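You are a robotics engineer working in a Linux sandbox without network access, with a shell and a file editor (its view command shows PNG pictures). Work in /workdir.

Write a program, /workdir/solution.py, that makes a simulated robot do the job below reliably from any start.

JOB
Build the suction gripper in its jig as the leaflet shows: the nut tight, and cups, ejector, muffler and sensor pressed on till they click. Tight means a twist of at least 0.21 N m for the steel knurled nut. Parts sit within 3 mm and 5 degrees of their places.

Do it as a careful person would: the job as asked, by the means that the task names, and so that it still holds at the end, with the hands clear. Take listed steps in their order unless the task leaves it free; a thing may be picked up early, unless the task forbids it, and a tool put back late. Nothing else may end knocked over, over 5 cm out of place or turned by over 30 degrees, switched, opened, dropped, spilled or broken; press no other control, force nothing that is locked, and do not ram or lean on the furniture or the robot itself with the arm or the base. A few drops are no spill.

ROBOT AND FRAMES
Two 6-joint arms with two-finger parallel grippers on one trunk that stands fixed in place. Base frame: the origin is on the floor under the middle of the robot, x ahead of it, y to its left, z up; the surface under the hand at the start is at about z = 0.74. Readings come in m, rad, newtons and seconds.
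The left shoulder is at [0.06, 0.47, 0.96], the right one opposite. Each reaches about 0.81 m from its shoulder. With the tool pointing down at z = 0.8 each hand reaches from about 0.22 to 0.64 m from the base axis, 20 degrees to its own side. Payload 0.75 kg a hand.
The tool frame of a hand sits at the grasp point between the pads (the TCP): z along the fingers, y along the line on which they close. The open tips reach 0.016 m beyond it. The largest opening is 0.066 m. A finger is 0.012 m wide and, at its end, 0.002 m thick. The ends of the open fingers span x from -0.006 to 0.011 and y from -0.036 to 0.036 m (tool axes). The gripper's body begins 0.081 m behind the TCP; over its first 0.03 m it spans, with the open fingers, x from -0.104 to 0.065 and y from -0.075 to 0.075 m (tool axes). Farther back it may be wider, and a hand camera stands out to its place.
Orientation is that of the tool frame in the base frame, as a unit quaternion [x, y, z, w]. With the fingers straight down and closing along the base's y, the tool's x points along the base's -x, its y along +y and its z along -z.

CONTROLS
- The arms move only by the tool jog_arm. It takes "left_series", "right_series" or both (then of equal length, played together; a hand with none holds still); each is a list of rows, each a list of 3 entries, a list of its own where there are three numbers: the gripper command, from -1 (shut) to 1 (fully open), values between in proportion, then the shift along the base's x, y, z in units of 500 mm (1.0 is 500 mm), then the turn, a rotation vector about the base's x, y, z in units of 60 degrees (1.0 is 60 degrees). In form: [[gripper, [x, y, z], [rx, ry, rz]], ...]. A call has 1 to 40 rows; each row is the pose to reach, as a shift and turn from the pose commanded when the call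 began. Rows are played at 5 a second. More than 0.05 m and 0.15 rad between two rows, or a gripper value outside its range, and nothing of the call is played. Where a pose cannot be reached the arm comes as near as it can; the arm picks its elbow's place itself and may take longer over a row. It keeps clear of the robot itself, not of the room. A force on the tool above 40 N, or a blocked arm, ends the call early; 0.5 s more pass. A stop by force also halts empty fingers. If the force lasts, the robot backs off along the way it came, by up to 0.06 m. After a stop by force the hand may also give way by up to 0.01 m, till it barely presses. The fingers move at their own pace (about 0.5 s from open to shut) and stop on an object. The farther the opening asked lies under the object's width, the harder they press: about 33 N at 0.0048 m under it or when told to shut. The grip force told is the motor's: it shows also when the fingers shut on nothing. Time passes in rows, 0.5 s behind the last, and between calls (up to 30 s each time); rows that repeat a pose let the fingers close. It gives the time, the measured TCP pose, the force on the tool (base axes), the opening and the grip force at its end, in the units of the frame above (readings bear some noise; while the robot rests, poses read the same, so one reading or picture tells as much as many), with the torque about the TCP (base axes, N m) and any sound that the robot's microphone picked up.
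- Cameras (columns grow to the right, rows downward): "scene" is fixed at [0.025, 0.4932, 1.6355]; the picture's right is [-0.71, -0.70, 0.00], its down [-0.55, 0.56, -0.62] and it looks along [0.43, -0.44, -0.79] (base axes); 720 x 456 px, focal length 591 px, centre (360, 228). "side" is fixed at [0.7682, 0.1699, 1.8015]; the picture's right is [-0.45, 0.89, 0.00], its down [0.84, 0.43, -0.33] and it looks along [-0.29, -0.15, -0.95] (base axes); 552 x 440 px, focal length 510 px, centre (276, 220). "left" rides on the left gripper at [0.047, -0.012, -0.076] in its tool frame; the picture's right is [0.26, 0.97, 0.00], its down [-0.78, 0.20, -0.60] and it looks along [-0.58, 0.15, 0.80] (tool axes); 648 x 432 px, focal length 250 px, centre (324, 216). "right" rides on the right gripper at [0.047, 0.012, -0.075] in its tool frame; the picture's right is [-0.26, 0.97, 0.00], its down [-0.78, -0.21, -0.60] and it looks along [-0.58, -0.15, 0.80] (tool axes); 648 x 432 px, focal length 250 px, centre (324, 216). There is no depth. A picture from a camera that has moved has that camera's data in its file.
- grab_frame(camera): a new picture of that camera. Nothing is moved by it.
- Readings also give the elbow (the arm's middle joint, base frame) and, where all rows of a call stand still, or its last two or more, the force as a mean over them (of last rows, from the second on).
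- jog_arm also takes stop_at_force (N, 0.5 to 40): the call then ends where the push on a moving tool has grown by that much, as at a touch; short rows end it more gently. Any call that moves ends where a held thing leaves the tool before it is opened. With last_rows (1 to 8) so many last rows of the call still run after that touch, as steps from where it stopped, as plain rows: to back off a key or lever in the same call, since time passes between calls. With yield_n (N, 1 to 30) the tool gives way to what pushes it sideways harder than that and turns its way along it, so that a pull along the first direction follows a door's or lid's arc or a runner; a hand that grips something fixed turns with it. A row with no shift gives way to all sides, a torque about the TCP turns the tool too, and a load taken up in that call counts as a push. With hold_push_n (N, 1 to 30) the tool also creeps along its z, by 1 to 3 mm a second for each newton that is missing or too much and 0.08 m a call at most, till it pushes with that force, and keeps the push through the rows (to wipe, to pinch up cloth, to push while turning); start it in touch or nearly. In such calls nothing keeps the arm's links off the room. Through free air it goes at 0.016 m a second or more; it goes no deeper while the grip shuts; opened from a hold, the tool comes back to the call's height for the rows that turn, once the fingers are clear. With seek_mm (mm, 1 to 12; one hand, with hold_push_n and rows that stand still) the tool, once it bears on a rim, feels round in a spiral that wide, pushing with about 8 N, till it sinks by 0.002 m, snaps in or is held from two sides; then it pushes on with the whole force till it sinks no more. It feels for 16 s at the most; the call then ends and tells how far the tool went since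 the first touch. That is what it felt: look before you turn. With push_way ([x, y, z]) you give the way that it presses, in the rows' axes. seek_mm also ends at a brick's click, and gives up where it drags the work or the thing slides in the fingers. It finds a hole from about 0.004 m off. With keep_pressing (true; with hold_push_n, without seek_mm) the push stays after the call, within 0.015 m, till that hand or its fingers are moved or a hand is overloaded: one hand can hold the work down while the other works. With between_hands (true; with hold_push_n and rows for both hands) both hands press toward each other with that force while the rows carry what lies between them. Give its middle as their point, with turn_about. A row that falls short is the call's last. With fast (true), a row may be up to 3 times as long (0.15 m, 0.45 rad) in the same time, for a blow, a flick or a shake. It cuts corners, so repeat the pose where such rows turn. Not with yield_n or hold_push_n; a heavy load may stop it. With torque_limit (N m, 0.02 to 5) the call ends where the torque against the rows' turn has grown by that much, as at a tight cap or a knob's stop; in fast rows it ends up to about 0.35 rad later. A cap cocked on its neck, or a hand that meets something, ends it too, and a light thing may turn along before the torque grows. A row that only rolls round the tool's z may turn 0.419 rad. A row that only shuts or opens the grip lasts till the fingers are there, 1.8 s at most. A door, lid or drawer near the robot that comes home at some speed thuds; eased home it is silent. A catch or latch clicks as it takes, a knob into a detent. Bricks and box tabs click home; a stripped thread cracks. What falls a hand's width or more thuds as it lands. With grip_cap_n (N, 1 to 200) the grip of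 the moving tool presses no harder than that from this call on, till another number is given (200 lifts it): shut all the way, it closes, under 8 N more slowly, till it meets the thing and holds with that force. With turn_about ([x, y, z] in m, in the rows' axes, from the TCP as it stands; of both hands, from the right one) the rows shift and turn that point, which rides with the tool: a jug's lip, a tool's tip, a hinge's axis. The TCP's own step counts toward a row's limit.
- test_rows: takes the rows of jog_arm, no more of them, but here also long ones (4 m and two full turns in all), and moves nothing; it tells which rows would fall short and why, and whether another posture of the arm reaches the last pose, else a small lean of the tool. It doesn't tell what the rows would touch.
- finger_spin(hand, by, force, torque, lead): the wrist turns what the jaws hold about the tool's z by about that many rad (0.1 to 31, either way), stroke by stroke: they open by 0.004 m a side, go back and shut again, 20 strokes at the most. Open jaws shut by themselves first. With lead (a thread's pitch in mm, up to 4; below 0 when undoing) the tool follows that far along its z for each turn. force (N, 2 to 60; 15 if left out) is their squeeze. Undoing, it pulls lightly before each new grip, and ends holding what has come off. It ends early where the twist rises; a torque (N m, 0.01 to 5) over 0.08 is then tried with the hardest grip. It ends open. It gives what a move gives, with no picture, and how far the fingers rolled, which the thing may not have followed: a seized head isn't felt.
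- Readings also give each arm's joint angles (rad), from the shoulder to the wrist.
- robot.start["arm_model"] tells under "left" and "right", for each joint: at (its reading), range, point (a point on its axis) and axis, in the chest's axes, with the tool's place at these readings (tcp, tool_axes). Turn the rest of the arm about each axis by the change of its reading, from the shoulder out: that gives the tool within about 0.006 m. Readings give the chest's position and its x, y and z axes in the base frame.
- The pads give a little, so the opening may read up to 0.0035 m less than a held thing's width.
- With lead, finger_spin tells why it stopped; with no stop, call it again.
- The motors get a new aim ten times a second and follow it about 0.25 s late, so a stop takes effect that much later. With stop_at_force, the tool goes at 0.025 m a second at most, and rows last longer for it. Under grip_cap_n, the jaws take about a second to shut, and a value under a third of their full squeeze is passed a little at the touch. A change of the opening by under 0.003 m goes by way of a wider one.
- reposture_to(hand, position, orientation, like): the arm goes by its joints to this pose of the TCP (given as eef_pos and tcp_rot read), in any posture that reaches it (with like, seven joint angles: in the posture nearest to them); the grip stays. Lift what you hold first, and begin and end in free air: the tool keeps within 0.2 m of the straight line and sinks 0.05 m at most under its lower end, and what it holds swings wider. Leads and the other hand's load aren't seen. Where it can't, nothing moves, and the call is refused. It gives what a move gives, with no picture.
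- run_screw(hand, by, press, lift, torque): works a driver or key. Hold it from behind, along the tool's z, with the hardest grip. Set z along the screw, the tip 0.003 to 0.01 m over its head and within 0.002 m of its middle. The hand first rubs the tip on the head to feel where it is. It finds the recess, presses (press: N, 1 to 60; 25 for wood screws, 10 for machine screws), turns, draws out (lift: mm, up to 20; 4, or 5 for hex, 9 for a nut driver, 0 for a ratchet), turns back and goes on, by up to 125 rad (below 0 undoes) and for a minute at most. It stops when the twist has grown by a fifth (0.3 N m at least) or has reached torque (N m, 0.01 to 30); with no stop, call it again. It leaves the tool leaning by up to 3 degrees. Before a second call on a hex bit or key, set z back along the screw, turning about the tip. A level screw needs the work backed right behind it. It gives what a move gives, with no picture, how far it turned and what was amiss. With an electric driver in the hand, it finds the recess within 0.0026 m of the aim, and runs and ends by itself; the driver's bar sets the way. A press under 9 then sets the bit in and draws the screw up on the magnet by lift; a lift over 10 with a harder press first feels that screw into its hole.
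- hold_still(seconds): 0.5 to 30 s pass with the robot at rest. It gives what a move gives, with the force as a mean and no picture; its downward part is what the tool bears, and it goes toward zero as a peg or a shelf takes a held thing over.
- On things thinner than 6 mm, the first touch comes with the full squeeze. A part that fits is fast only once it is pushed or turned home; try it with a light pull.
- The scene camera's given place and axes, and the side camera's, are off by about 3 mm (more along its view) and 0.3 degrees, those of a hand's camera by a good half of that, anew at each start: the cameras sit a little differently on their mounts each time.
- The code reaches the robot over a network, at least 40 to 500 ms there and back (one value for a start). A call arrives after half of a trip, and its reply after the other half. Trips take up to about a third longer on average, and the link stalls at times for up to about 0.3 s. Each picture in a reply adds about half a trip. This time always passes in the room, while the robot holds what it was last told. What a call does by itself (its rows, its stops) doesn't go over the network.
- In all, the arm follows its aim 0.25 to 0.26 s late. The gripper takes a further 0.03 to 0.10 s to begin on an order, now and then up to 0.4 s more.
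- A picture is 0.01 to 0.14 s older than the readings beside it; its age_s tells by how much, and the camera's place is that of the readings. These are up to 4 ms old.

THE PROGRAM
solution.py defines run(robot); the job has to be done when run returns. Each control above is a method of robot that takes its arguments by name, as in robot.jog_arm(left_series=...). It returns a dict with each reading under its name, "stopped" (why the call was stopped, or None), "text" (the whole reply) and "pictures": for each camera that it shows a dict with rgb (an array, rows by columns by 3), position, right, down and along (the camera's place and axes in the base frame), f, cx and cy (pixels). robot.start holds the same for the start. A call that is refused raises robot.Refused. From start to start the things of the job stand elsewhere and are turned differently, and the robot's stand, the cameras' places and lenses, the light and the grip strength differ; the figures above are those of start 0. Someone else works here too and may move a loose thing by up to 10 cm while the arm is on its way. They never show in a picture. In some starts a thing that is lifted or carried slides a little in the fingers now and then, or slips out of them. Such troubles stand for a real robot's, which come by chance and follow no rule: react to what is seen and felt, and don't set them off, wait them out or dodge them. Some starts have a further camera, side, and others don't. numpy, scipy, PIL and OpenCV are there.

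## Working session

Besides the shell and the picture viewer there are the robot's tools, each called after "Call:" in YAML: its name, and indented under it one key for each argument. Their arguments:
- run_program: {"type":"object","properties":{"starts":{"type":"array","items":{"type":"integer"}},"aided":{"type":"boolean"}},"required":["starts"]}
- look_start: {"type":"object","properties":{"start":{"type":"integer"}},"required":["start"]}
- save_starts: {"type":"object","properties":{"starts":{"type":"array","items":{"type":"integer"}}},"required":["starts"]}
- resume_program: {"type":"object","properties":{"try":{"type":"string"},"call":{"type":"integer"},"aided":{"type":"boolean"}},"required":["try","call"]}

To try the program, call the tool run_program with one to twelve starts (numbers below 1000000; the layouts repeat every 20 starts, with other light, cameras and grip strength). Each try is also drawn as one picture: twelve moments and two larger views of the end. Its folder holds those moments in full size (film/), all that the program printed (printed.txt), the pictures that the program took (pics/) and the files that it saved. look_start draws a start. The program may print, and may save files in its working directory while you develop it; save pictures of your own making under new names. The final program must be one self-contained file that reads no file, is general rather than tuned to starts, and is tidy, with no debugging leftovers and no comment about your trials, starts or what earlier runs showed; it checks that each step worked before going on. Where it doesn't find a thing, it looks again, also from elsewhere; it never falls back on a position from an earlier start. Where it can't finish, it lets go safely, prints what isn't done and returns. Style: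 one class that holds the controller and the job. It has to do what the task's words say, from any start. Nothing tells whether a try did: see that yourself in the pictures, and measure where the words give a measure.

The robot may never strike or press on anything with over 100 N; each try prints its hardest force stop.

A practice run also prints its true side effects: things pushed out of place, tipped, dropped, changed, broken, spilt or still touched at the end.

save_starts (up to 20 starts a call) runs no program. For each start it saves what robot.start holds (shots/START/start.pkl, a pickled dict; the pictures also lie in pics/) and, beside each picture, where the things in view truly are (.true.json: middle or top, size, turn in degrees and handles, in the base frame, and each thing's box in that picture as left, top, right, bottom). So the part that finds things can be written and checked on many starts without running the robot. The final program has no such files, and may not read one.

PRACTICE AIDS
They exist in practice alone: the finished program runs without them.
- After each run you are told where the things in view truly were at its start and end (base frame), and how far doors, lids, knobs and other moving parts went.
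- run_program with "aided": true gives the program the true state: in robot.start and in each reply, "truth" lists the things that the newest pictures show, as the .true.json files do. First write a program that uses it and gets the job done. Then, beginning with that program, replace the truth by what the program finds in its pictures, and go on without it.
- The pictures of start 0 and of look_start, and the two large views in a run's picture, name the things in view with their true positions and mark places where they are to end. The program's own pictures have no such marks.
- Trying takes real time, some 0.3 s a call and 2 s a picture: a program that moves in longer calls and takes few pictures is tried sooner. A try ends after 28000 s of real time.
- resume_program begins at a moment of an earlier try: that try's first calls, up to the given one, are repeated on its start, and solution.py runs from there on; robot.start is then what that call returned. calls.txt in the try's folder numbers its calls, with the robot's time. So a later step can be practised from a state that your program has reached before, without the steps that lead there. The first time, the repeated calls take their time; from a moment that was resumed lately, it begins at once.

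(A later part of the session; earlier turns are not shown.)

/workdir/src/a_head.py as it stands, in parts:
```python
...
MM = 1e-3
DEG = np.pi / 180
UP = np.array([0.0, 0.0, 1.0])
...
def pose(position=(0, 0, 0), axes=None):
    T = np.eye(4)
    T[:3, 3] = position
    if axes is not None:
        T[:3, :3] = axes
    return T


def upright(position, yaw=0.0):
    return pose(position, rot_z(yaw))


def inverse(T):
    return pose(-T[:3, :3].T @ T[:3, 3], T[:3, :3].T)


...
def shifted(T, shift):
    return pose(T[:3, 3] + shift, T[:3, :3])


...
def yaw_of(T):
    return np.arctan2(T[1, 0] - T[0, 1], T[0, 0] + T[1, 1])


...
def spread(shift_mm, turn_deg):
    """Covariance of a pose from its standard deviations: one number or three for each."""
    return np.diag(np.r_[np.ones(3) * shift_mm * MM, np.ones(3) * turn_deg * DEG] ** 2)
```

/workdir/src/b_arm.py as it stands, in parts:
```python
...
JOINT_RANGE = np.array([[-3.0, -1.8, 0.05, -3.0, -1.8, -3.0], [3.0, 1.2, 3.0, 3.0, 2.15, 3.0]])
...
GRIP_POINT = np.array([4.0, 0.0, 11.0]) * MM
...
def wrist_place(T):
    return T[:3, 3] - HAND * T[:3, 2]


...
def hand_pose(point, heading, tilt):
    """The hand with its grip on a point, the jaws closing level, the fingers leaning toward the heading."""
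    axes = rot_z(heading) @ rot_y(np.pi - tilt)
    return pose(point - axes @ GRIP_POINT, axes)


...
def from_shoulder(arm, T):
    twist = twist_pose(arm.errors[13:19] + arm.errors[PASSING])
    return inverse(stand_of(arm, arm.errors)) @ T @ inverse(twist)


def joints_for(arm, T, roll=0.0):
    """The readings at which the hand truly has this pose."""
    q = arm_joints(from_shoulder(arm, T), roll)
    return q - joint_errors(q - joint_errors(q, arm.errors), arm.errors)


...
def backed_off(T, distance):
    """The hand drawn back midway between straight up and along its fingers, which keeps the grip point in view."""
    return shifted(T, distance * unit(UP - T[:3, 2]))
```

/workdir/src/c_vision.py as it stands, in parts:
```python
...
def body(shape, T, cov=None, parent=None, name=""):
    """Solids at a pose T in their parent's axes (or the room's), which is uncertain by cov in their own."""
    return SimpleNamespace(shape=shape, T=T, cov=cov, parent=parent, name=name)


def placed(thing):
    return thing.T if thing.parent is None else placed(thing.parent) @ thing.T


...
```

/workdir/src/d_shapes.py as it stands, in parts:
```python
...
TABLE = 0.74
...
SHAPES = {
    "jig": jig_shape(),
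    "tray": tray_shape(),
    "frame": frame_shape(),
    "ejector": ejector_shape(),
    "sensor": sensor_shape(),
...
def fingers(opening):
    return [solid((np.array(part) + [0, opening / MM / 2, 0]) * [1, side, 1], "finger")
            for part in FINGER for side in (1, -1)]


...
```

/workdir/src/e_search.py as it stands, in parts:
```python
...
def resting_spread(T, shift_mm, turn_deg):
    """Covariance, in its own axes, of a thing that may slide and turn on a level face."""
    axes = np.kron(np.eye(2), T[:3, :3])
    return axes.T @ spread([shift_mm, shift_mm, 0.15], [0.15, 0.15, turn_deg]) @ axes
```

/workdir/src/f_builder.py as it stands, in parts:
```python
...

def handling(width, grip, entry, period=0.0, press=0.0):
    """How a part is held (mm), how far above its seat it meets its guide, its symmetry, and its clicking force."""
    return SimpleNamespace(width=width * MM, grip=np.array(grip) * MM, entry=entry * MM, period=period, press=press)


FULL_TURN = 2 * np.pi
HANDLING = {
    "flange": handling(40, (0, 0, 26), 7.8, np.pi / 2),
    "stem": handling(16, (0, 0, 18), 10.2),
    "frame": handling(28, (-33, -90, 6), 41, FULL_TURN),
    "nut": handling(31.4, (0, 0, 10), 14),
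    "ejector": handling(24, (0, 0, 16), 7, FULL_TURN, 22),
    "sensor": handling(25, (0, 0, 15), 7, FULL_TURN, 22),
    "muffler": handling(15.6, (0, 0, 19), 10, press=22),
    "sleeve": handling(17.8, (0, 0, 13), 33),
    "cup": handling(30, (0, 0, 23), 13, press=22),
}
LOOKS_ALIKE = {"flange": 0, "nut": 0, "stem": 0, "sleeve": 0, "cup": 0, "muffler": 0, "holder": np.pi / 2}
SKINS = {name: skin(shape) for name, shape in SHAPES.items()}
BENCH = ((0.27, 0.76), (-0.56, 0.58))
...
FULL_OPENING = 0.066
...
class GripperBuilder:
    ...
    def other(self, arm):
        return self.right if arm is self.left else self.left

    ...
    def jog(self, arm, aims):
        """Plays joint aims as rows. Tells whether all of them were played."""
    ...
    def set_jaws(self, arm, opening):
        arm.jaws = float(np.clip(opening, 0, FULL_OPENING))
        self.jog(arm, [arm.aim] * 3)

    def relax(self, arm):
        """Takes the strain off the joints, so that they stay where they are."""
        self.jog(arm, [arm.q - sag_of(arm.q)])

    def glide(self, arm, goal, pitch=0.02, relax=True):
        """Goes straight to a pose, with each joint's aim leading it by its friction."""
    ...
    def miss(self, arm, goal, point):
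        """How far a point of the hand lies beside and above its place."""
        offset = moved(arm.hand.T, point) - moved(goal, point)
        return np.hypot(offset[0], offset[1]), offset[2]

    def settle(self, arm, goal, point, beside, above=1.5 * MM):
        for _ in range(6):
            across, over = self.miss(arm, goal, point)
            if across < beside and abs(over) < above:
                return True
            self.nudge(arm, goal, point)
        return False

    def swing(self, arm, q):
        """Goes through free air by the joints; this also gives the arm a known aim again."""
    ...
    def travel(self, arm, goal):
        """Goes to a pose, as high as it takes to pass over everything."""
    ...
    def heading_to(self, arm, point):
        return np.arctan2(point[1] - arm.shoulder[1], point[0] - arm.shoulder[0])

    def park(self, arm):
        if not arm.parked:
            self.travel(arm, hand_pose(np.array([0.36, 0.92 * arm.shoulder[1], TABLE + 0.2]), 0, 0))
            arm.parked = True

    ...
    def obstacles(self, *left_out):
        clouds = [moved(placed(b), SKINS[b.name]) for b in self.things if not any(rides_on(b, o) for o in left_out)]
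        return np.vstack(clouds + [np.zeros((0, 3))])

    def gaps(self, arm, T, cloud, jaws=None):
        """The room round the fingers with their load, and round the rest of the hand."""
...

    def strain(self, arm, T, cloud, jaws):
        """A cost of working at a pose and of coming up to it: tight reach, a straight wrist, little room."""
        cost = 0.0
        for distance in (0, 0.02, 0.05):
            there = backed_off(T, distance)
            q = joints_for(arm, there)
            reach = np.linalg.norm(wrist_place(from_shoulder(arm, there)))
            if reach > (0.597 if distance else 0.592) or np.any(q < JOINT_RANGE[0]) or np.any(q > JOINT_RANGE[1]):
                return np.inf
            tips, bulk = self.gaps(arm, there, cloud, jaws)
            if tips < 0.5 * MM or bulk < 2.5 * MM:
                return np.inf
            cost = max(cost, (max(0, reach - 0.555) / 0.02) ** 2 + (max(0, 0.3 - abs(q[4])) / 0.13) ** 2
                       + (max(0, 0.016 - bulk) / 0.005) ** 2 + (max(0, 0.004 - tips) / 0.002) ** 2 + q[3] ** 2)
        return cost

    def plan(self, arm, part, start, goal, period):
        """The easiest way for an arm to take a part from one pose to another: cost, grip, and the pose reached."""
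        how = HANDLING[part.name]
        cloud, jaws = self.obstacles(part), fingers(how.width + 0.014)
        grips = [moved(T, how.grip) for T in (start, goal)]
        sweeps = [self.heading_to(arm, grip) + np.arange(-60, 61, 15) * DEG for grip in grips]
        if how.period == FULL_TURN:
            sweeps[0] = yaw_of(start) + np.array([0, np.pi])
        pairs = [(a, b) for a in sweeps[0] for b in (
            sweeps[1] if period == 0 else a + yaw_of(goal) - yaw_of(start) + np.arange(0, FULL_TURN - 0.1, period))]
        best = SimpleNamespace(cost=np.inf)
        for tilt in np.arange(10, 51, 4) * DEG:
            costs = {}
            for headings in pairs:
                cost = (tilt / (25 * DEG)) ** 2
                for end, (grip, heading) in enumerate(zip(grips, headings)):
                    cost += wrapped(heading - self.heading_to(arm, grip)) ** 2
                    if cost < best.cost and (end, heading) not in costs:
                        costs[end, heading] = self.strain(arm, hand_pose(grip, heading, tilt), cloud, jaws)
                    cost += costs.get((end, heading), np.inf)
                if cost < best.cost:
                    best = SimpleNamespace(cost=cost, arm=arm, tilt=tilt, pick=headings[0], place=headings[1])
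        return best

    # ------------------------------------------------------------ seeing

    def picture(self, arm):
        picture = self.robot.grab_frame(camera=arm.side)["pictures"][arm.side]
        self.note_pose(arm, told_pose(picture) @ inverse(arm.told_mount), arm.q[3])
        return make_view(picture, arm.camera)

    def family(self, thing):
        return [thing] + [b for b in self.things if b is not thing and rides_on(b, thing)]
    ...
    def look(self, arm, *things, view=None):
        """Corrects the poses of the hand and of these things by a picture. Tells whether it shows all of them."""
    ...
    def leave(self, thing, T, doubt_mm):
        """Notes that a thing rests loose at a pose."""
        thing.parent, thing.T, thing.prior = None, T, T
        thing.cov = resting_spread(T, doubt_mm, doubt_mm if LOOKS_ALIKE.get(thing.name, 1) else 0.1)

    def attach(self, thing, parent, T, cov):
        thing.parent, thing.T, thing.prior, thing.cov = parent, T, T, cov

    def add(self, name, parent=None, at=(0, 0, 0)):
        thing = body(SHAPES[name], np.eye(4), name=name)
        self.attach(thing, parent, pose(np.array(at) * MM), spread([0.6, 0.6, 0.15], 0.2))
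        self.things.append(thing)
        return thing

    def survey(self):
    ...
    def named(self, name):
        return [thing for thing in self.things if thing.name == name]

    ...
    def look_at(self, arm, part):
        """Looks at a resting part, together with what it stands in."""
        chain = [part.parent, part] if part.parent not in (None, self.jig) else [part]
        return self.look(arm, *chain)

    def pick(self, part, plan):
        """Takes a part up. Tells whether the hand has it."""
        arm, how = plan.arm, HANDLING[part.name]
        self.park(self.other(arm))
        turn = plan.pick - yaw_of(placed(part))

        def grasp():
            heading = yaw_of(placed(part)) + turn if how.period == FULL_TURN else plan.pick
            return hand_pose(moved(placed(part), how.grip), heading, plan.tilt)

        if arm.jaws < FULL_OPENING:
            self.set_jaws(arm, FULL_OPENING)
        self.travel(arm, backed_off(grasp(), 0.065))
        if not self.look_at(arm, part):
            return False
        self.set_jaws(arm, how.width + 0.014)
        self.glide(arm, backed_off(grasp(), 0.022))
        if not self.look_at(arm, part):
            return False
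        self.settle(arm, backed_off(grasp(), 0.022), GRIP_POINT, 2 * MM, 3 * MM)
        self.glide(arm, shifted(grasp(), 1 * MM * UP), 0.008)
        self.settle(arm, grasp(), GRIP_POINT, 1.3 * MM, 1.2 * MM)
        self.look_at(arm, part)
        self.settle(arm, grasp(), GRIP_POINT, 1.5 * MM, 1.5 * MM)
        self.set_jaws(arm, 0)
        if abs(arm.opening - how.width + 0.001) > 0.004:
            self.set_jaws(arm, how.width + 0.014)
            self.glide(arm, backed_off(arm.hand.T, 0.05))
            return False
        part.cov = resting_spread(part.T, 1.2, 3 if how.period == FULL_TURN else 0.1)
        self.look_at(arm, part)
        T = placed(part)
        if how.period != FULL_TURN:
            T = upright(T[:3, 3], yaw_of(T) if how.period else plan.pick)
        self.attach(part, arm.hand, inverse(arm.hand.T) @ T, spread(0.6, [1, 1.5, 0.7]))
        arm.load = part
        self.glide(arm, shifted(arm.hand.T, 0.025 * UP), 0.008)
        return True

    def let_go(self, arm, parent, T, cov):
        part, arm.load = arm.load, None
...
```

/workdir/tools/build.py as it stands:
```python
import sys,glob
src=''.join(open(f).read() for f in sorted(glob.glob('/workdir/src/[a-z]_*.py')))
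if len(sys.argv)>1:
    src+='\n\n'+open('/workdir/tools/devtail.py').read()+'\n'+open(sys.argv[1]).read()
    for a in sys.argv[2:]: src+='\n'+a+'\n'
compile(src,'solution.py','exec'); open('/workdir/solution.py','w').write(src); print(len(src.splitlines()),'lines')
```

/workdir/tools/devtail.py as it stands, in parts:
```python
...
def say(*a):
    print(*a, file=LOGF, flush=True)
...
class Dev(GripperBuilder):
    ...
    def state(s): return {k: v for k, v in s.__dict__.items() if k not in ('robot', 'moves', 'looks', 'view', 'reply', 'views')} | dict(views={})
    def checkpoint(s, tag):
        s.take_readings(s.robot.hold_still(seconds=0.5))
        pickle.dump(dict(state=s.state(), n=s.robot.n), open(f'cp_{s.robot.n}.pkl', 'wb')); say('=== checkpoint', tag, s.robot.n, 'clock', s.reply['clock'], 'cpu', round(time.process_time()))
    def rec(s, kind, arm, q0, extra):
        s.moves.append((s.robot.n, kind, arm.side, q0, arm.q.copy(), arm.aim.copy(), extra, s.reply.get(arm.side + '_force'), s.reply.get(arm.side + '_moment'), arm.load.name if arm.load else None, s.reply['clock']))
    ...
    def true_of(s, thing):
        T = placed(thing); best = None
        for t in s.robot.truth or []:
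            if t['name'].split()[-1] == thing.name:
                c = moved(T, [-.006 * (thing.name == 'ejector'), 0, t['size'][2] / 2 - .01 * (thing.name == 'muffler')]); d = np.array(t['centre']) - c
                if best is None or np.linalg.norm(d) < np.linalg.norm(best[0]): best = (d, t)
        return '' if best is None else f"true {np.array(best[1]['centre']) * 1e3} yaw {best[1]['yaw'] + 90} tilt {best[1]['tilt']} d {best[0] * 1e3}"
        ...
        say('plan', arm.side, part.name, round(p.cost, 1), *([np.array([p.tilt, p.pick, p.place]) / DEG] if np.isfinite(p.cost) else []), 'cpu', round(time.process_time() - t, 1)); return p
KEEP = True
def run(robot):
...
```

```bash
cd /workdir && sed -n '/=== checkpoint survey/,$p' runs/013_start0/log.txt | cut -c1-230 | head -120
```

```text
=== checkpoint survey 36 clock 53.2 cpu 19
plan left stem 8.4 [ 50.    40.39 -45.89] cpu 0.5
plan left stem 11.0 [ 46.   -74.29 -45.89] cpu 0.4
plan left stem 9.2 [ 50.    36.3  -45.89] cpu 0.4
plan left stem 8.4 [ 50.   -62.93 -45.89] cpu 0.4
37 swing left tcp [573.59 256.86 833.18] q [-0.68  0.8   1.34  1.04  1.1  -1.93] err [ 0.46 -1.66  4.16 -6.24  2.65  5.91] t 57.3
38 look left  hand [-1.29  0.29 -0.92 -0.05 -0.06  0.02] sup 0.70
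       tray ok [0.7  0.93] v0.2 moved [ 0.07  0.13 -0.02  0.03  0.02 -0.1 ] at [540.   359.49 739.43] 
       stem ok [0.71 0.74] v0.9 moved [ 0.3   0.26  0.06 -0.02  0.01 -0.  ] at [600.8  277.57 747.03] true [596. 274. 779.] yaw 0.0 tilt 0 d [-4.95 -3.52  0.97]
39 jaws 30.0 -> 29.9 force 0.1
40 glide left by [ 15.33  11.06 -39.87] miss [-1.09  0.22 -0.29] qerr [-1.  1. -2. -6.  6. -1.] F [1.7, -0.6, -1.1]
41 look left  hand [-0.03  0.05 -0.05 -0.03  0.05  0.05] sup 0.69
       tray ok [0.69 0.88] v0.2 moved [ 0.2   0.18 -0.01  0.   -0.04 -0.04] at [540.19 359.67 739.41] 
       stem ok [0.72 0.81] v0.9 moved [ 0.05 -0.02  0.02 -0.05 -0.05 -0.  ] at [600.68 277.43 747.01] true [596. 274. 779.] yaw 0.0 tilt 0 d [-4.78 -3.4   0.99]
42 glide left by [  8.15   5.68 -18.51] miss [-1.89  0.16  0.07] qerr [-1. -3.  5. -6.  3.  5.] F [-1.8, 0.6, -0.9]
43 nudge [-1.96  0.18  1.04] -> [-0.43 -0.18  0.05] want [  4.  -0.  -0.   0. -13.   0.] got [  4.  -0.   0.  -2. -13.  -4.]
44 look left  hand [ 0.01  0.04  0.01 -0.04  0.03  0.05] sup 0.67
       tray ok [0.67 0.88] v0.2 moved [-0.27 -0.14 -0.01 -0.02 -0.05 -0.02] at [539.92 359.53 739.4 ] 
       stem ok [0.8  0.81] v0.9 moved [ 0.22  0.18  0.06  0.01 -0.    0.  ] at [600.55 277.48 747.13] true [596. 274. 779.] yaw 0.0 tilt 0 d [-4.65 -3.42  0.87]
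45 jaws 0.0 -> 14.4 force 33.0
46 look left  hand [-0.02 -0.02 -0.03  0.    0.   -0.  ] sup 0.67
       tray ok [0.64 0.87] v0.2 moved [ 0.08  0.18 -0.02  0.01  0.   -0.02] at [540.   359.71 739.38] 
       stem ok [0.79 0.78] v0.9 moved [ 0.15  0.85  0.03 -0.06 -0.06  0.  ] at [600.52 278.31 747.06] true [595. 275. 779.] yaw 2.0 tilt 0 d [-5.59 -3.28  0.94]
47 glide left by [ 0.  0. 25.] miss [-0.26 -0.07 -0.99] qerr [ 1. -0.  1. -4. -4.  2.] F [-3.5, 2.6, -2.1]
48 glide left by [ 0.  0. 75.] miss [-0.21  0.67 -0.6 ] qerr [ 2. -2.  3. -5. -4.  6.] F [-1.8, 0.5, -7.1]
49 swing left tcp [553.02 -38.38 873.48] q [-0.82  0.91  0.98  0.03  0.42 -0.  ] err [ -0.93  -1.1    9.93  13.36 -19.19 -14.34] t 77.0
50 glide left by [ -0.46   0.03 -35.35] miss [ 0.25 -0.22 -2.1 ] qerr [-0.  5. -3.  4. -1. -1.] F [-5.6, 6.5, -1.4]
51 look left anch hand [ 1.72  0.34 -0.05 -0.02  0.13  0.03] sup 0.76
       stem ok [0.8 0.8] v1.0 moved [ 0.11 -0.13  0.44  0.   -0.35  0.  ] at [557.06 -41.93 807.52] true [552. -45. 840.] yaw -84.0 tilt 0 d [-4.91 -3.09  1.48]
52 glide left by [ 13.62 -14.78 -30.29] miss [-0.39 -0.2   1.73] qerr [  0.  -5.   4. -10.  -1.  10.] F [-8.2, 9.8, 0.2]
53 look left anch hand [-0.04  0.2   0.1  -0.04 -0.15  0.08] sup 0.77
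       stem ok [0.81 0.85] v1.0 moved [-0.05 -0.2   0.61 -0.17  0.49  0.  ] at [569.86 -56.76 779.13] true [565. -60. 811.] yaw -84.0 tilt 0 d [-5.17 -3.1   0.87]
54 nudge [-0.69 -0.08  6.93] -> [ 0.46 -0.7   0.98] want [  0.  13.   0.   6. -18.  -4.] got [  0.  14.  -2.   0. -20.   3.]
55 nudge [ 0.46 -0.7   0.98] -> [0.29 0.21 0.22] want [ 0.  0.  0.  2.  5. -3.] got [ -1.  -0.   0.  14.   4. -13.]
56 look left anch hand [ 0.12 -0.15  0.07 -0.06 -0.13  0.04] sup 0.79
       stem ok [0.84 0.83] v1.0 moved [ 0.02 -0.24  0.52 -0.21  0.37  0.  ] at [570.61 -56.61 772.09] true [566. -59. 805.] yaw -84.0 tilt 0 d [-4.65 -2.31  1.91]
57 glide left by [  0.     0.   -16.09] miss [ 0.87 -0.84  4.53] qerr [ -1.  -7.   5.  15.  -9. -13.] F [-17.0, 18.7, 8.7]
inserted True
59 jaws 28.0 -> 27.8 force 0.0
60 glide left by [-14.8   15.15  45.29] miss [1.42 0.39 0.01] qerr [  1.   2.  -0.  15.  -7. -14.] F [5.1, -4.3, -0.7]
61 look left anch hand [ 0.03 -0.24  0.1   0.04  0.06 -0.03] sup 0.77
       stem ok [0.77 0.78] v0.8 moved [-0.34  0.26  1.68 -0.07 -0.1   0.  ] at [570.22 -56.41 760.68] true [566. -60. 793.] yaw -84.0 tilt 0 d [-4.16 -3.62  1.32]
=== checkpoint stem 62 clock 95.4 cpu 25
plan left stem 4.8 [ 34.   -29.28 -49.57] cpu 0.5
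plan left stem 4.9 [ 34.   -23.68 -49.57] cpu 0.4
plan left stem 5.0 [ 34.   -17.91 -49.57] cpu 0.4
63 jaws 66.0 -> 65.2 force 0.0
64 glide left by [ 0.  0. 30.] miss [ 0.74 -0.4  -0.13] qerr [  2.   4.  -7. -13.   4.   8.] F [-2.7, 4.0, -7.5]
65 swing left tcp [583.03 342.67 864.49] q [-0.19  0.45  1.73 -0.43  0.45  0.7 ] err [-1.42  2.16 -5.28  5.6  -3.17 -1.14] t 101.9
66 glide left by [ -1.88   0.43 -25.84] miss [0.01 0.13 0.75] qerr [ -1.  -2.   0.  11.  -1. -12.] F [1.4, 1.0, -0.8]
67 look left anch hand [-1.32 -0.05 -0.45 -0.19 -0.16 -0.17] sup 0.68
       tray ok [0.64 0.88] v0.1 moved [-0.82  0.85 -0.03  0.11  0.11  0.01] at [539.17 360.55 739.35] 
       stem ok [0.74 0.58] v0.9 moved [ 0.35 -0.19  0.02  0.03  0.01 -0.  ] at [599.69 333.12 746.95] true [594. 330. 779.] yaw 0.0 tilt 0 d [-5.85 -2.99  1.05]
68 jaws 30.0 -> 29.6 force 0.0
69 glide left by [  9.73  -4.85 -43.36] miss [-0.36  0.52 -0.05] qerr [-1. -1.  3. 10. -4. -9.] F [-3.2, -0.2, 0.2]
70 look left anch hand [-0.15  0.29 -0.24 -0.01  0.19 -0.05] sup 0.69
       tray ok [0.66 0.88] v0.1 moved [ 0.    0.19 -0.04  0.08 -0.04  0.02] at [539.17 360.75 739.31] 
       stem ok [0.72 0.61] v0.9 moved [ 0.31 -0.25  0.04 -0.04  0.05 -0.  ] at [599.66 333.26 746.93] true [594. 330. 779.] yaw 0.0 tilt 0 d [-5.83 -3.12  1.07]
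71 glide left by [  6.1   -3.86 -20.29] miss [-0.92  0.88 -1.03] qerr [ -1.  -0.   4.  14.  -5. -15.] F [-1.1, 0.5, -2.5]
72 nudge [-0.93  0.95 -0.04] -> [0.72 0.75 1.17] want [  0.  -0.  -0. -23.  -2.  20.] got [  0.  -0.  -1. -16.  -5.  16.]
73 look left  hand [ 0.01  0.02 -0.01  0.08  0.09 -0.02] sup 0.68
       tray ok [0.67 0.87] v0.1 moved [-0.11 -0.14 -0.01  0.02 -0.07  0.01] at [539.07 360.61 739.3 ] 
       stem ok [0.75 0.61] v0.9 moved [ 0.28 -0.19  0.11 -0.01  0.03 -0.  ] at [599.51 333.2  747.06] true [594. 330. 779.] yaw 0.0 tilt 0 d [-5.63 -3.03  0.94]
74 jaws 0.0 -> 14.5 force 33.0
75 look left anch hand [-0.14 -0.05  0.08 -0.06  0.06 -0.04] sup 0.68
       tray ok [0.64 0.83] v0.1 moved [ 0.27 -0.03 -0.03  0.   -0.02  0.08] at [539.34 360.58 739.27] 
       stem ok [0.76 0.6 ] v0.9 moved [ 0.26  0.2   0.11 -0.07  0.02 -0.  ] at [599.8  333.63 747.05] true [594. 330. 779.] yaw 1.0 tilt 1 d [-5.91 -3.5   0.95]
76 glide left by [ 0.  0. 25.] miss [-0.4   0.22 -1.2 ] qerr [ 1.  2. -0. -0.  1.  1.] F [-5.0, 0.3, -2.3]
77 glide left by [ 0.  0. 15.] miss [ 0.22 -0.84 -0.15] qerr [ 0.  3. -5. -3.  8.  6.] F [3.8, -0.6, -7.3]
78 swing left tcp [496.97 -44.06 841.14] q [-0.88  0.94  0.9   0.03  0.73 -0.  ] err [-0.04 -3.02 11.07 -3.04 -8.97  1.48] t 122.3
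79 look left anch hand [ 1.54  0.14  0.43  0.1  -0.12  0.17] sup 0.80
       stem ok [0.74 0.7 ] v1.0 moved [ 0.66 -0.21  0.2  -0.63  1.63  0.  ] at [499.09 -46.27 809.76] true [494. -49. 843.] yaw -20.0 tilt 0 d [-5.9  -2.4   2.25]
80 glide left by [  8.66  -9.97 -32.67] miss [0.54 0.63 0.73] qerr [ 1. -3.  3.  4. -2. -0.] F [-0.4, 1.6, -1.7]
81 look left anch hand [-0.14  0.14  0.04  0.01 -0.07 -0.05] sup 0.81
       stem ok [0.78 0.73] v1.0 moved [ 0.43 -0.19  0.24 -0.56  1.63  0.  ] at [508.79 -55.74 778.23] true [503. -58. 811.] yaw -20.0 tilt 2 d [-5.69 -2.3   1.77]
82 nudge [0.24 0.8  6.03] -> [ 0.56  0.13 -0.43] want [  0.  11.   0.  -4. -12.   0.] got [ -0.  13.  -1.   1. -14.  -3.]
83 look left anch hand [ 0.04 -0.2  -0.18 -0.01 -0.04 -0.01] sup 0.80
       stem ok [0.76 0.74] v1.0 moved [ 0.6  -0.17  0.16 -0.52  1.66 -0.  ] at [508.96 -56.35 771.83] true [503. -59. 805.] yaw -19.0 tilt 2 d [-5.85 -2.76  2.17]
84 glide left by [  0.     0.   -15.83] miss [ 0.55 -1.13  4.36] qerr [-1. -5. -2.  3.  2. -2.] F [-13.8, 15.9, 6.8]
inserted True
86 jaws 28.0 -> 28.3 force 0.1
87 glide left by [-10.25  11.74  47.51] miss [-0.3  -0.47 -1.04] qerr [-2.  2.  1.  5. -4. -4.] F [-6.6, 7.5, -2.7]
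88 look left anch hand [-0.03 -0.03  0.23  0.01  0.04  0.03] sup 0.78
       stem ok [0.78 0.68] v0.8 moved [-0.03  0.13  1.48 -0.02  0.05  0.  ] at [508.53 -56.41 760.48] true [504. -60. 793.] yaw -19.0 tilt 0 d [-4.56 -3.6   1.52]
=== checkpoint stem 89 clock 137.1 cpu 31
plan left stem 1.7 [ 22.    -8.6  -33.29] cpu 0.3
plan left stem 1.7 [ 22.    -2.82 -33.29] cpu 0.3
90 jaws 66.0 -> 66.2 force 0.1
91 glide left by [ 0.  0. 30.] miss [-0.01  0.13  0.81] qerr [ 1. -0. -3. -3.  5.  1.] F [0.3, -0.9, -6.9]
92 swing left tcp [587.79 442.99 869.57] q [-0.07  0.47  1.61  0.03  0.7  -0.01] err [-1.06 -0.25 -4.3  -2.49 -1.78  3.89] t 142.5
93 glide left by [ -1.72   0.97 -28.52] miss [0.51 0.79 0.35] qerr [ 1. -0. -0.  0. -2. -5.] F [-0.5, 0.8, -1.1]
94 look left  hand [-0.57 -0.16 -0.76  0.09 -0.14 -0.03] sup 0.60
       tray ok [0.6  0.88] v0.1 moved [-0.43  0.36 -0.02  0.01  0.07 -0.23] at [538.9  360.94 739.26] 
       stem ok [0.71 0.6 ] v0.9 moved [ 0.24 -0.04  0.   -0.09 -0.03 -0.  ] at [598.96 443.52 747.47] true [594. 440. 779.] yaw 0.0 tilt 0 d [-5.08 -3.39  0.53]
95 jaws 30.0 -> 29.9 force 0.1
96 glide left by [  7.51  -0.91 -43.76] miss [-1.08 -0.04  0.39] qerr [-1. -3.  4.  3.  0. -2.] F [-12.2, 0.8, -1.0]
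97 look left  hand [-0.1  -0.06 -0.29 -0.02 -0.12  0.01] sup 0.65
       tray ok [0.64 0.84] v0.1 moved [ 0.07 -0.59 -0.02 -0.02  0.09  0.07] at [538.97 360.36 739.23] 
       stem ok [0.8  0.53] v0.9 moved [ 0.3   0.14  0.03 -0.13  0.02  0.  ] at [599.   443.18 747.34] true [594. 440. 779.] yaw 0.0 tilt 0 d [-5.19 -3.09  0.66]
98 glide left by [  5.44  -0.46 -21.27] miss [-0.32 -0.96  1.01] qerr [-1. -4.  4. -2. -4.  0.] F [-8.6, 0.8, 0.0]
99 nudge [-0.29 -0.98  2.01] -> [ 0.01 -0.35 -0.49] want [ 0.  4.  0. 10. -5. -7.] got [ 0.  6. -1.  4. -5. -3.]
100 look left  hand [-0.06 -0.02 -0.07 -0.03  0.02  0.01] sup 0.65
       tray ok [0.64 0.86] v0.1 moved [-0.29 -0.35 -0.01 -0.04  0.02  0.12] at [538.69 360.01 739.22] 
       stem ok [0.73 0.61] v0.9 moved [ 0.21  0.1   0.07 -0.11 -0.   -0.  ] at [598.47 442.93 747.31] true [594. 440. 779.] yaw 0.0 tilt 0 d [-4.65 -2.84  0.69]
101 jaws 0.0 -> 14.6 force 32.7
102 look left  hand [ 0.06 -0.01  0.12 -0.    0.01 -0.  ] sup 0.68
       tray ok [0.64 0.87] v0.1 moved [ 0.15  0.29  0.03  0.01 -0.02 -0.05] at [538.84 360.3  739.25] 
       stem ok [0.79 0.65] v0.9 moved [ 0.35  0.54 -0.02 -0.02 -0.01 -0.  ] at [598.83 443.6  747.29] true [594. 440. 779.] yaw 0.0 tilt 0 d [-5.   -3.46  0.71]
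103 glide left by [ 0.  0. 25.] miss [ 0.41 -0.08  0.35] qerr [-1.  0. -1.  2.  0. -5.] F [6.5, 0.2, -1.1]
104 glide left by [ 0.  0. 60.] miss [-1.44 -0.38 -0.58] qerr [-1. -2.  5. -1. -0.  3.] F [-3.3, 0.6, -7.9]
105 swing left tcp [579.27 127.89 861.04] q [-0.6   0.81  1.01  0.03  0.95 -0.01] err [-1.29 -2.87  8.88  0.63 -3.01  2.13] t 162.2
106 glide left by [  1.63  -0.25 -18.08] miss [1.19 1.12 0.65] qerr [ 3. -0. -1. -0. -0.  2.] F [4.1, -1.7, -2.0]
107 look left anch hand [ 0.3  -0.13  0.78  0.05  0.    0.02] sup 0.78
       stem ok [0.87 0.72] v1.0 moved [ 1.19  0.16  0.49  0.15  0.4  -0.  ] at [582.84 128.36 813.62] true [577. 125. 847.] yaw -30.0 tilt 0 d [-5.96 -3.26  2.38]
108 glide left by [  4.99  -4.98 -36.43] miss [ 0.86 -0.28 -1.28] qerr [-1.  4. -2.  6. -4. -8.] F [10.5, -7.3, -2.1]
109 look left anch hand [-0.19  0.19  0.06 -0.05 -0.08  0.03] sup 0.79
       stem ok [0.87 0.73] v1.0 moved [ 0.81  0.12  0.5   0.17  0.4  -0.  ] at [588.88 123.26 775.93] true [583. 120. 809.] yaw -30.0 tilt 1 d [-5.76 -3.29  2.07]
110 nudge [ 0.93 -0.03  3.73] -> [ 0.48 -1.28  1.63] want [  0.   0.  13.  -3. -16.   5.] got [ -0.  -1.  11.  -7. -17.  10.]
111 nudge [ 0.48 -1.28  1.63] -> [-0.62 -0.1  -0.77] want [ 0.  0.  4.  5.  0. -6.] got [ 0.  1.  6.  1. -2. -0.]
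112 nudge [-0.62 -0.1  -0.77] -> [-0.11 -0.42 -0.26] want [ 0. -0. -0.  3. -2. -5.] got [-0. -1.  2.  2. -4. -2.]
```

```bash
cd /workdir && python3 - <<'E'
p='src/f_builder.py'; s=open(p).read()
a=s.index('    def strain(self'); b=s.index('    # ------------------------------------------------------------ seeing')
s=s[:a]+'''    def strain(self, arm, T, cloud, jaws, limit=np.inf):
        """A cost of working at a pose and of coming up to it: tilt, tight reach, a straight wrist, little room."""
        poses = [backed_off(T, distance) for distance in (0, 0.02, 0.05)]
        reach = max(np.linalg.norm(wrist_place(from_shoulder(arm, there))) - 0.002 * k for k, there in enumerate(poses))
        cost = (max(0, reach - 0.555) / 0.02) ** 2 + (np.arccos(-T[2, 2]) / (35 * DEG)) ** 2
        if reach > 0.592 or cost > limit:
            return np.inf
        joints = np.array([joints_for(arm, there) for there in poses])
        cost += (max(0, 0.3 - np.abs(joints[:, 4]).min()) / 0.13) ** 2 + joints[0, 3] ** 2 + 0.5 * joints[0, 5] ** 2
        if np.any(joints < JOINT_RANGE[0]) or np.any(joints > JOINT_RANGE[1]) or cost > limit:
            return np.inf
        tips, bulk = np.min([self.gaps(arm, there, cloud, jaws) for there in poses], axis=0)
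        if tips < 0.5 * MM or bulk < 2.5 * MM:
            return np.inf
        return cost + (max(0, 0.016 - bulk) / 0.005) ** 2 + (max(0, 0.004 - tips) / 0.002) ** 2

    def easiest(self, arm, poses, grasp, cloud, limit=np.inf):
        """Of some poses of a part, the one that suits a grasp best, and its cost."""
        best = (np.inf, None)
        for T in poses:
            cost = self.strain(arm, T @ grasp.hand, cloud, grasp.jaws, min(limit, best[0]))
            best = (cost, T) if cost < best[0] else best
        return best

    def plan(self, arm, part, start, goals):
        """The easiest way for an arm to take a part from a pose to one of some others."""
        cloud, best = self.obstacles(part), SimpleNamespace(cost=np.inf)
        for grasp in grasps_of(part):
            first, here = self.easiest(arm, twins(start, part.period) if part.period == 0 else [start], grasp, cloud,
                                       best.cost)
            if first < best.cost:
                second, there = self.easiest(arm, goals, grasp, cloud, best.cost - first)
                if first + second < best.cost:
                    best = SimpleNamespace(cost=first + second, arm=arm, grasp=grasp, start=here, goal=there)
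        return best

    def route(self, part, seats):
        """The first move on the easiest way to a seat: straight there, or to where the other hand can take over."""
        start = placed(part)
        best = min((self.plan(arm, part, start, seats) for arm in self.arms), key=lambda plan: plan.cost)
        best.final = True
        if best.cost > HANDOVER_COST + 2:
            spot = self.free_spot(part)
            for rest in [spot] if part.period == 0 else twins(spot, 0, 30 * DEG):
                rests = twins(rest, 0) if part.period == 0 else [rest]
                first = min((self.plan(arm, part, start, rests) for arm in self.arms), key=lambda plan: plan.cost)
                if first.cost + HANDOVER_COST < best.cost:
                    first.cost += HANDOVER_COST + min(self.plan(arm, part, rest, seats).cost for arm in self.arms)
                    first.final = False
                    best = min(best, first, key=lambda plan: plan.cost)
        if not np.isfinite(best.cost):
            raise RuntimeError(f"no hand can bring the {part.name} to its place")
        return best

    def free_spot(self, part):
        """A place on the table that both hands reach, with room round it."""
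        cloud = self.obstacles(part)
        spots = np.array([(x, y, TABLE) for x in np.arange(0.33, 0.44, 0.01) for y in np.arange(-0.1, 0.11, 0.01)])
        room = np.array([np.hypot(*(cloud - spot).T[:2]).min() for spot in spots])
        return pose(spots[np.argmax(np.minimum(room, 0.075) - 0.3 * np.hypot(spots[:, 0] - 0.38, spots[:, 1]))])

'''+s[b:]
a=s.index('    def pick(self')
s=s[:a]+'''    def pick(self, part, plan):
        """Takes a part up. Tells whether the hand has it."""
        arm, grasp = plan.arm, plan.grasp
        self.park(self.other(arm))
        part.T = part.prior = part.T @ inverse(placed(part)) @ plan.start

        def hand():
            return placed(part) @ grasp.hand

        arm.jaws = FULL_OPENING
        self.jog(arm, [arm.aim])
        self.travel(arm, backed_off(hand(), 0.075))
        if not self.look_at(arm, part):
            return False
        arm.jaws = min(FULL_OPENING, grasp.width + 0.014)
        self.glide(arm, backed_off(hand(), 0.022))
        if not self.look_at(arm, part):
            return False
        self.settle(arm, backed_off(hand(), 0.022), GRIP_POINT, 2 * MM, 3 * MM)
        self.glide(arm, shifted(hand(), 0.5 * MM * UP), 0.005)
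        self.look_at(arm, part)
        self.settle(arm, hand(), GRIP_POINT, 1.2 * MM, 1.2 * MM)
        self.set_jaws(arm, 0)
        if abs(arm.opening - grasp.width + 0.001) > 0.004:
            self.set_jaws(arm, grasp.width + 0.014)
            self.glide(arm, backed_off(arm.hand.T, 0.05))
            return False
        part.cov = resting_spread(placed(part), 1.2, 3 if part.period == FULL_TURN else 0.1)
        self.look_at(arm, part)
        self.attach(part, arm.hand, inverse(arm.hand.T) @ placed(part), spread(0.6, [1, 1.5, 0.7]))
        arm.load, arm.grasp = part, grasp
        self.glide(arm, shifted(arm.hand.T, 0.025 * UP), 0.008)
        return True

    def let_go(self, arm, parent, T, cov):
        part, arm.load = arm.load, None
        self.relax(arm)
        self.set_jaws(arm, arm.grasp.width + 0.012)
        self.attach(part, parent, T, cov)
        self.glide(arm, backed_off(arm.hand.T, 0.05), 0.012)

    def set_down(self, arm, goal):
        """Stands the load on the table."""
        part = arm.load
        self.travel(arm, backed_off(goal @ inverse(part.T), 0.03))
        self.look(arm, part)
        self.glide(arm, shifted(goal, 5 * MM * UP) @ inverse(part.T), 0.01)
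        self.lower(arm, placed(part)[2, 3] - goal[2, 3] + 4 * MM)
        T = upright(np.r_[placed(part)[:2, 3], goal[2, 3]], yaw_of(placed(part)))
        self.let_go(arm, None, T, resting_spread(T, 2, 2 if part.period == FULL_TURN else 0.1))
        self.look(arm, part)
        self.leave(part, part.T, 4)

    def lower(self, arm, depth, pitch=2.5 * MM):
        self.glide(arm, shifted(arm.hand.T, -depth * UP), pitch, relax=False)

    def insert(self, arm, home, guides=()):
        """Threads the load into its guide. home() gives its seat. Tells whether it went in."""
        part = arm.load
        how = HANDLING[part.name]

        def over(height):
            return shifted(home(), (how.entry + height) * UP) @ inverse(part.T)

        self.travel(arm, backed_off(over(0), 0.04))
        self.look(arm, *guides, part)
        self.glide(arm, over(5 * MM), 0.008)
        for _ in range(6):
            for _ in range(4):
                self.look(arm, *guides, part)
                across, above = self.miss(arm, over(3 * MM), part.T[:3, 3])
                if across < 0.8 * MM and abs(above) < 2 * MM:
                    break
                self.settle(arm, over(3 * MM), part.T[:3, 3], 0.6 * MM)
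            height = placed(part)[2, 3] - home()[2, 3]
            depth = min(how.entry, 10 * MM)
            self.lower(arm, height - how.entry + depth + 3 * MM)
            if placed(part)[2, 3] - home()[2, 3] < how.entry - 0.6 * depth:
                return True
            self.glide(arm, over(4 * MM), 0.004)
        return False

    def fetch(self, part, seats):
        """Gets a part into a hand that can bring it to one of its seats; gives that plan."""
        for _ in range(6):
            plan = self.route(part, seats)
            if not self.pick(part, plan):
                raise RuntimeError("pick failed")
            if plan.final:
                return plan
            self.set_down(plan.arm, plan.goal)
'''
s=s.replace('''        thing = body(SHAPES[name], np.eye(4), name=name)
''','''        thing = body(SHAPES[name], np.eye(4), name=name)
        thing.period = LOOKS_ALIKE.get(name, FULL_TURN)
''')
s=s.replace('''def handling(width, grip, entry, period=0.0, press=0.0):
    """How a part is held (mm), how far above its seat it meets its guide, its symmetry, and its clicking force."""
    return SimpleNamespace(width=width * MM, grip=np.array(grip) * MM, entry=entry * MM, period=period, press=press)
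''','''def handling(width, grip, entry):
    """How wide a part is where it is held, where that is, and how far above its seat it meets its guide (mm)."""
    return SimpleNamespace(width=width * MM, grip=np.array(grip) * MM, entry=entry * MM)


def twins(T, period, step=15 * DEG):
    """The poses that are as good as this one for a part that looks alike each period of a turn (0: at any turn)."""
    return [T @ upright((0, 0, 0), yaw) for yaw in np.arange(0, FULL_TURN - 0.01, period or step)]


def grasps_of(part):
    """Poses of the hand in a part's axes."""
    how = HANDLING[part.name]
    jaws = fingers(how.width + 0.014)
    headings = {0: [0], FULL_TURN: [0, np.pi]}.get(part.period, np.arange(0, 360, 15) * DEG)
    return [SimpleNamespace(hand=hand_pose(how.grip, heading, tilt), width=how.width, jaws=jaws)
            for tilt in np.arange(10, 51, 4) * DEG for heading in headings]
''')
a=s.index('HANDLING = {'); b=s.index('LOOKS_ALIKE = ')
s=s[:a]+'''HANDLING = {
    "flange": handling(40, (0, 0, 26), 7.8),
    "stem": handling(16, (0, 0, 17), 7.2),
    "frame": handling(28, (-35, -90, 6), 41),
    "nut": handling(31.4, (0, 0, 10), 14),
    "ejector": handling(24, (0, 0, 16), 7),
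    "sensor": handling(25, (0, 0, 15), 7),
    "muffler": handling(15.6, (0, 0, 19), 10),
    "sleeve": handling(17.8, (0, 0, 13), 33),
    "cup": handling(30, (0, 0, 23), 13),
}
HANDOVER_COST = 4
'''+s[b:]
open(p,'w').write(s)
p='tools/devtail.py'; s=open(p).read()
a=s.index('    def plan(s'); b=s.index('KEEP = True')
s=s[:a]+'''    def route(s, part, *a):
        t = time.process_time(); p = super().route(part, *a); H = [T @ p.grasp.hand for T in (p.start, p.goal)]
        say('route', p.arm.side, part.name, round(p.cost, 1), 'final' if p.final else 'relay', 'tilt', np.array([np.arccos(-h[2, 2]) for h in H]) / DEG, 'heading', np.array([np.arctan2(-h[0, 1], h[1, 1]) for h in H]) / DEG, 'to', p.goal[:3, 3] * 1e3, 'cpu', round(time.process_time() - t, 1)); return p
'''+s[b:]
open(p,'w').write(s)
E
cat > exp4.py <<'E'
def job(b):
    b.survey()
    b.checkpoint('survey')
    fl=b.named('flange')[0]
    seat=b.jig.T@pose(np.array([0,0,8])*MM)
    spot=b.free_spot(fl)
    plan=b.plan(b.right,fl,placed(fl),twins(spot,0))
    b.pick(fl,plan)
    b.checkpoint('held')
    P=np.array([.45,-.03,.88]); rec=[]
    L=b.left; R=b.right
    for k,(yaw,tl,el) in enumerate(((55,30,0),(55,30,12),(55,30,-10),(30,30,0),(80,30,0))):
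        b.travel(R,upright(P,yaw*DEG)@inverse(fl.T)) if k in (0,3,4) else None
        h=b.heading_to(L,P); ax=hand_pose(P,h,tl*DEG)[:3,:3]
        eye=P-.2*np.array([np.cos(h),np.sin(h),np.tan(el*DEG)])
        b.swing(L,joints_for(L,pose(eye-ax@L.camera.T[:3,3],ax)))
        v=b.picture(L); rec.append(dict(state=pickle.dumps(b.state()),pic=b.robot.pic,truth=b.robot.truth))
        say(b.true_of(fl))
    pickle.dump(rec,open('boss.pkl','wb'))
E
python3 tools/build.py exp4.py
```

```text
1476 lines
```

Call:
run_program:
  starts: [0,12]
  aided: true

```text
start 0: the program ran to its end; ended at 77 s after 63 calls; force stops 0; side effects: tool flange is still touched; picture: runs/014_start0/film.png
truly, at the start (base frame, m): round tool flange middle [0.415, -0.173, 0.767], turned -69.0 degrees; orange gripper frame middle [0.606, -0.197, 0.761], turned -93.0 degrees; steel cup stem middle [0.594, 0.439, 0.779], turned -90.0 degrees; red spring sleeve middle [0.534, 0.439, 0.758], turned -90.0 degrees; steel cup stem middle [0.595, 0.384, 0.779], turned -90.0 degrees; red spring sleeve middle [0.535, 0.384, 0.758], turned -90.0 degrees; steel cup stem middle [0.595, 0.329, 0.779], turned -90.0 degrees; red spring sleeve middle [0.535, 0.329, 0.758], turned -90.0 degrees; steel cup stem middle [0.596, 0.274, 0.779], turned -90.0 degrees; red spring sleeve middle [0.536, 0.274, 0.758], turned -90.0 degrees; blue suction cup middle [0.474, 0.438, 0.764], turned -90.0 degrees; blue suction cup middle [0.475, 0.383, 0.764], turned -90.0 degrees; blue suction cup middle [0.475, 0.328, 0.764], turned -90.0 degrees; blue suction cup middle [0.476, 0.273, 0.764], turned -90.0 degrees; steel knurled nut middle [0.403, -0.247, 0.747], turned -90.0 degrees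; black vacuum ejector middle [0.464, -0.295, 0.752], turned -112.0 degrees
truly, at the end (base frame, m): round tool flange middle [0.446, -0.034, 0.905], turned -19.0 degrees; orange gripper frame middle [0.606, -0.197, 0.761], turned -93.0 degrees; steel cup stem middle [0.594, 0.439, 0.779], turned -90.0 degrees; red spring sleeve middle [0.534, 0.439, 0.758], turned -90.0 degrees; steel cup stem middle [0.595, 0.384, 0.779], turned -90.0 degrees; red spring sleeve middle [0.535, 0.384, 0.758], turned -90.0 degrees; steel cup stem middle [0.595, 0.329, 0.779], turned -90.0 degrees; red spring sleeve middle [0.535, 0.329, 0.758], turned -90.0 degrees; steel cup stem middle [0.596, 0.274, 0.779], turned -90.0 degrees; red spring sleeve middle [0.536, 0.274, 0.758], turned -90.0 degrees; blue suction cup middle [0.474, 0.438, 0.764], turned -90.0 degrees; blue suction cup middle [0.475, 0.383, 0.764], turned -90.0 degrees; blue suction cup middle [0.475, 0.328, 0.764], turned -90.0 degrees; blue suction cup middle [0.476, 0.273, 0.764], turned -90.0 degrees; steel knurled nut middle [0.403, -0.247, 0.747], turned -90.0 degrees; black vacuum ejector middle [0.464, -0.295, 0.752], turned -112.0 degrees
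calls 63

start 12: the program ran to its end; ended at 86 s after 63 calls; force stops 0; side effects: tool flange is still touched; picture: runs/014_start12/film.png
truly, at the start (base frame, m): round tool flange middle [0.482, -0.16, 0.767], turned -104.0 degrees; orange gripper frame middle [0.594, -0.211, 0.761], turned -90.0 degrees; steel cup stem middle [0.615, 0.451, 0.779], turned -80.0 degrees; red spring sleeve middle [0.556, 0.441, 0.758], turned -80.0 degrees; steel cup stem middle [0.624, 0.397, 0.779], turned -80.0 degrees; red spring sleeve middle [0.565, 0.387, 0.758], turned -80.0 degrees; steel cup stem middle [0.634, 0.343, 0.779], turned -80.0 degrees; red spring sleeve middle [0.575, 0.333, 0.758], turned -80.0 degrees; steel cup stem middle [0.643, 0.289, 0.779], turned -80.0 degrees; red spring sleeve middle [0.584, 0.278, 0.758], turned -80.0 degrees; blue suction cup middle [0.497, 0.431, 0.764], turned -80.0 degrees; blue suction cup middle [0.506, 0.376, 0.764], turned -80.0 degrees; blue suction cup middle [0.516, 0.322, 0.764], turned -80.0 degrees; blue suction cup middle [0.525, 0.268, 0.764], turned -80.0 degrees; steel knurled nut middle [0.402, -0.146, 0.747], turned -114.0 degrees; black vacuum ejector middle [0.459, -0.229, 0.752], turned -87.0 degrees
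truly, at the end (base frame, m): round tool flange middle [0.46, -0.033, 0.906], turned -55.0 degrees; orange gripper frame middle [0.594, -0.211, 0.761], turned -90.0 degrees; steel cup stem middle [0.615, 0.451, 0.779], turned -80.0 degrees; red spring sleeve middle [0.556, 0.441, 0.758], turned -80.0 degrees; steel cup stem middle [0.624, 0.397, 0.779], turned -80.0 degrees; red spring sleeve middle [0.565, 0.387, 0.758], turned -80.0 degrees; steel cup stem middle [0.634, 0.343, 0.779], turned -80.0 degrees; red spring sleeve middle [0.575, 0.333, 0.758], turned -80.0 degrees; steel cup stem middle [0.643, 0.289, 0.779], turned -80.0 degrees; red spring sleeve middle [0.584, 0.278, 0.758], turned -80.0 degrees; blue suction cup middle [0.497, 0.431, 0.764], turned -80.0 degrees; blue suction cup middle [0.506, 0.376, 0.764], turned -80.0 degrees; blue suction cup middle [0.516, 0.322, 0.764], turned -80.0 degrees; blue suction cup middle [0.525, 0.268, 0.764], turned -80.0 degrees; steel knurled nut middle [0.402, -0.146, 0.747], turned -114.0 degrees; black vacuum ejector middle [0.459, -0.229, 0.752], turned -87.0 degrees
calls 63
```

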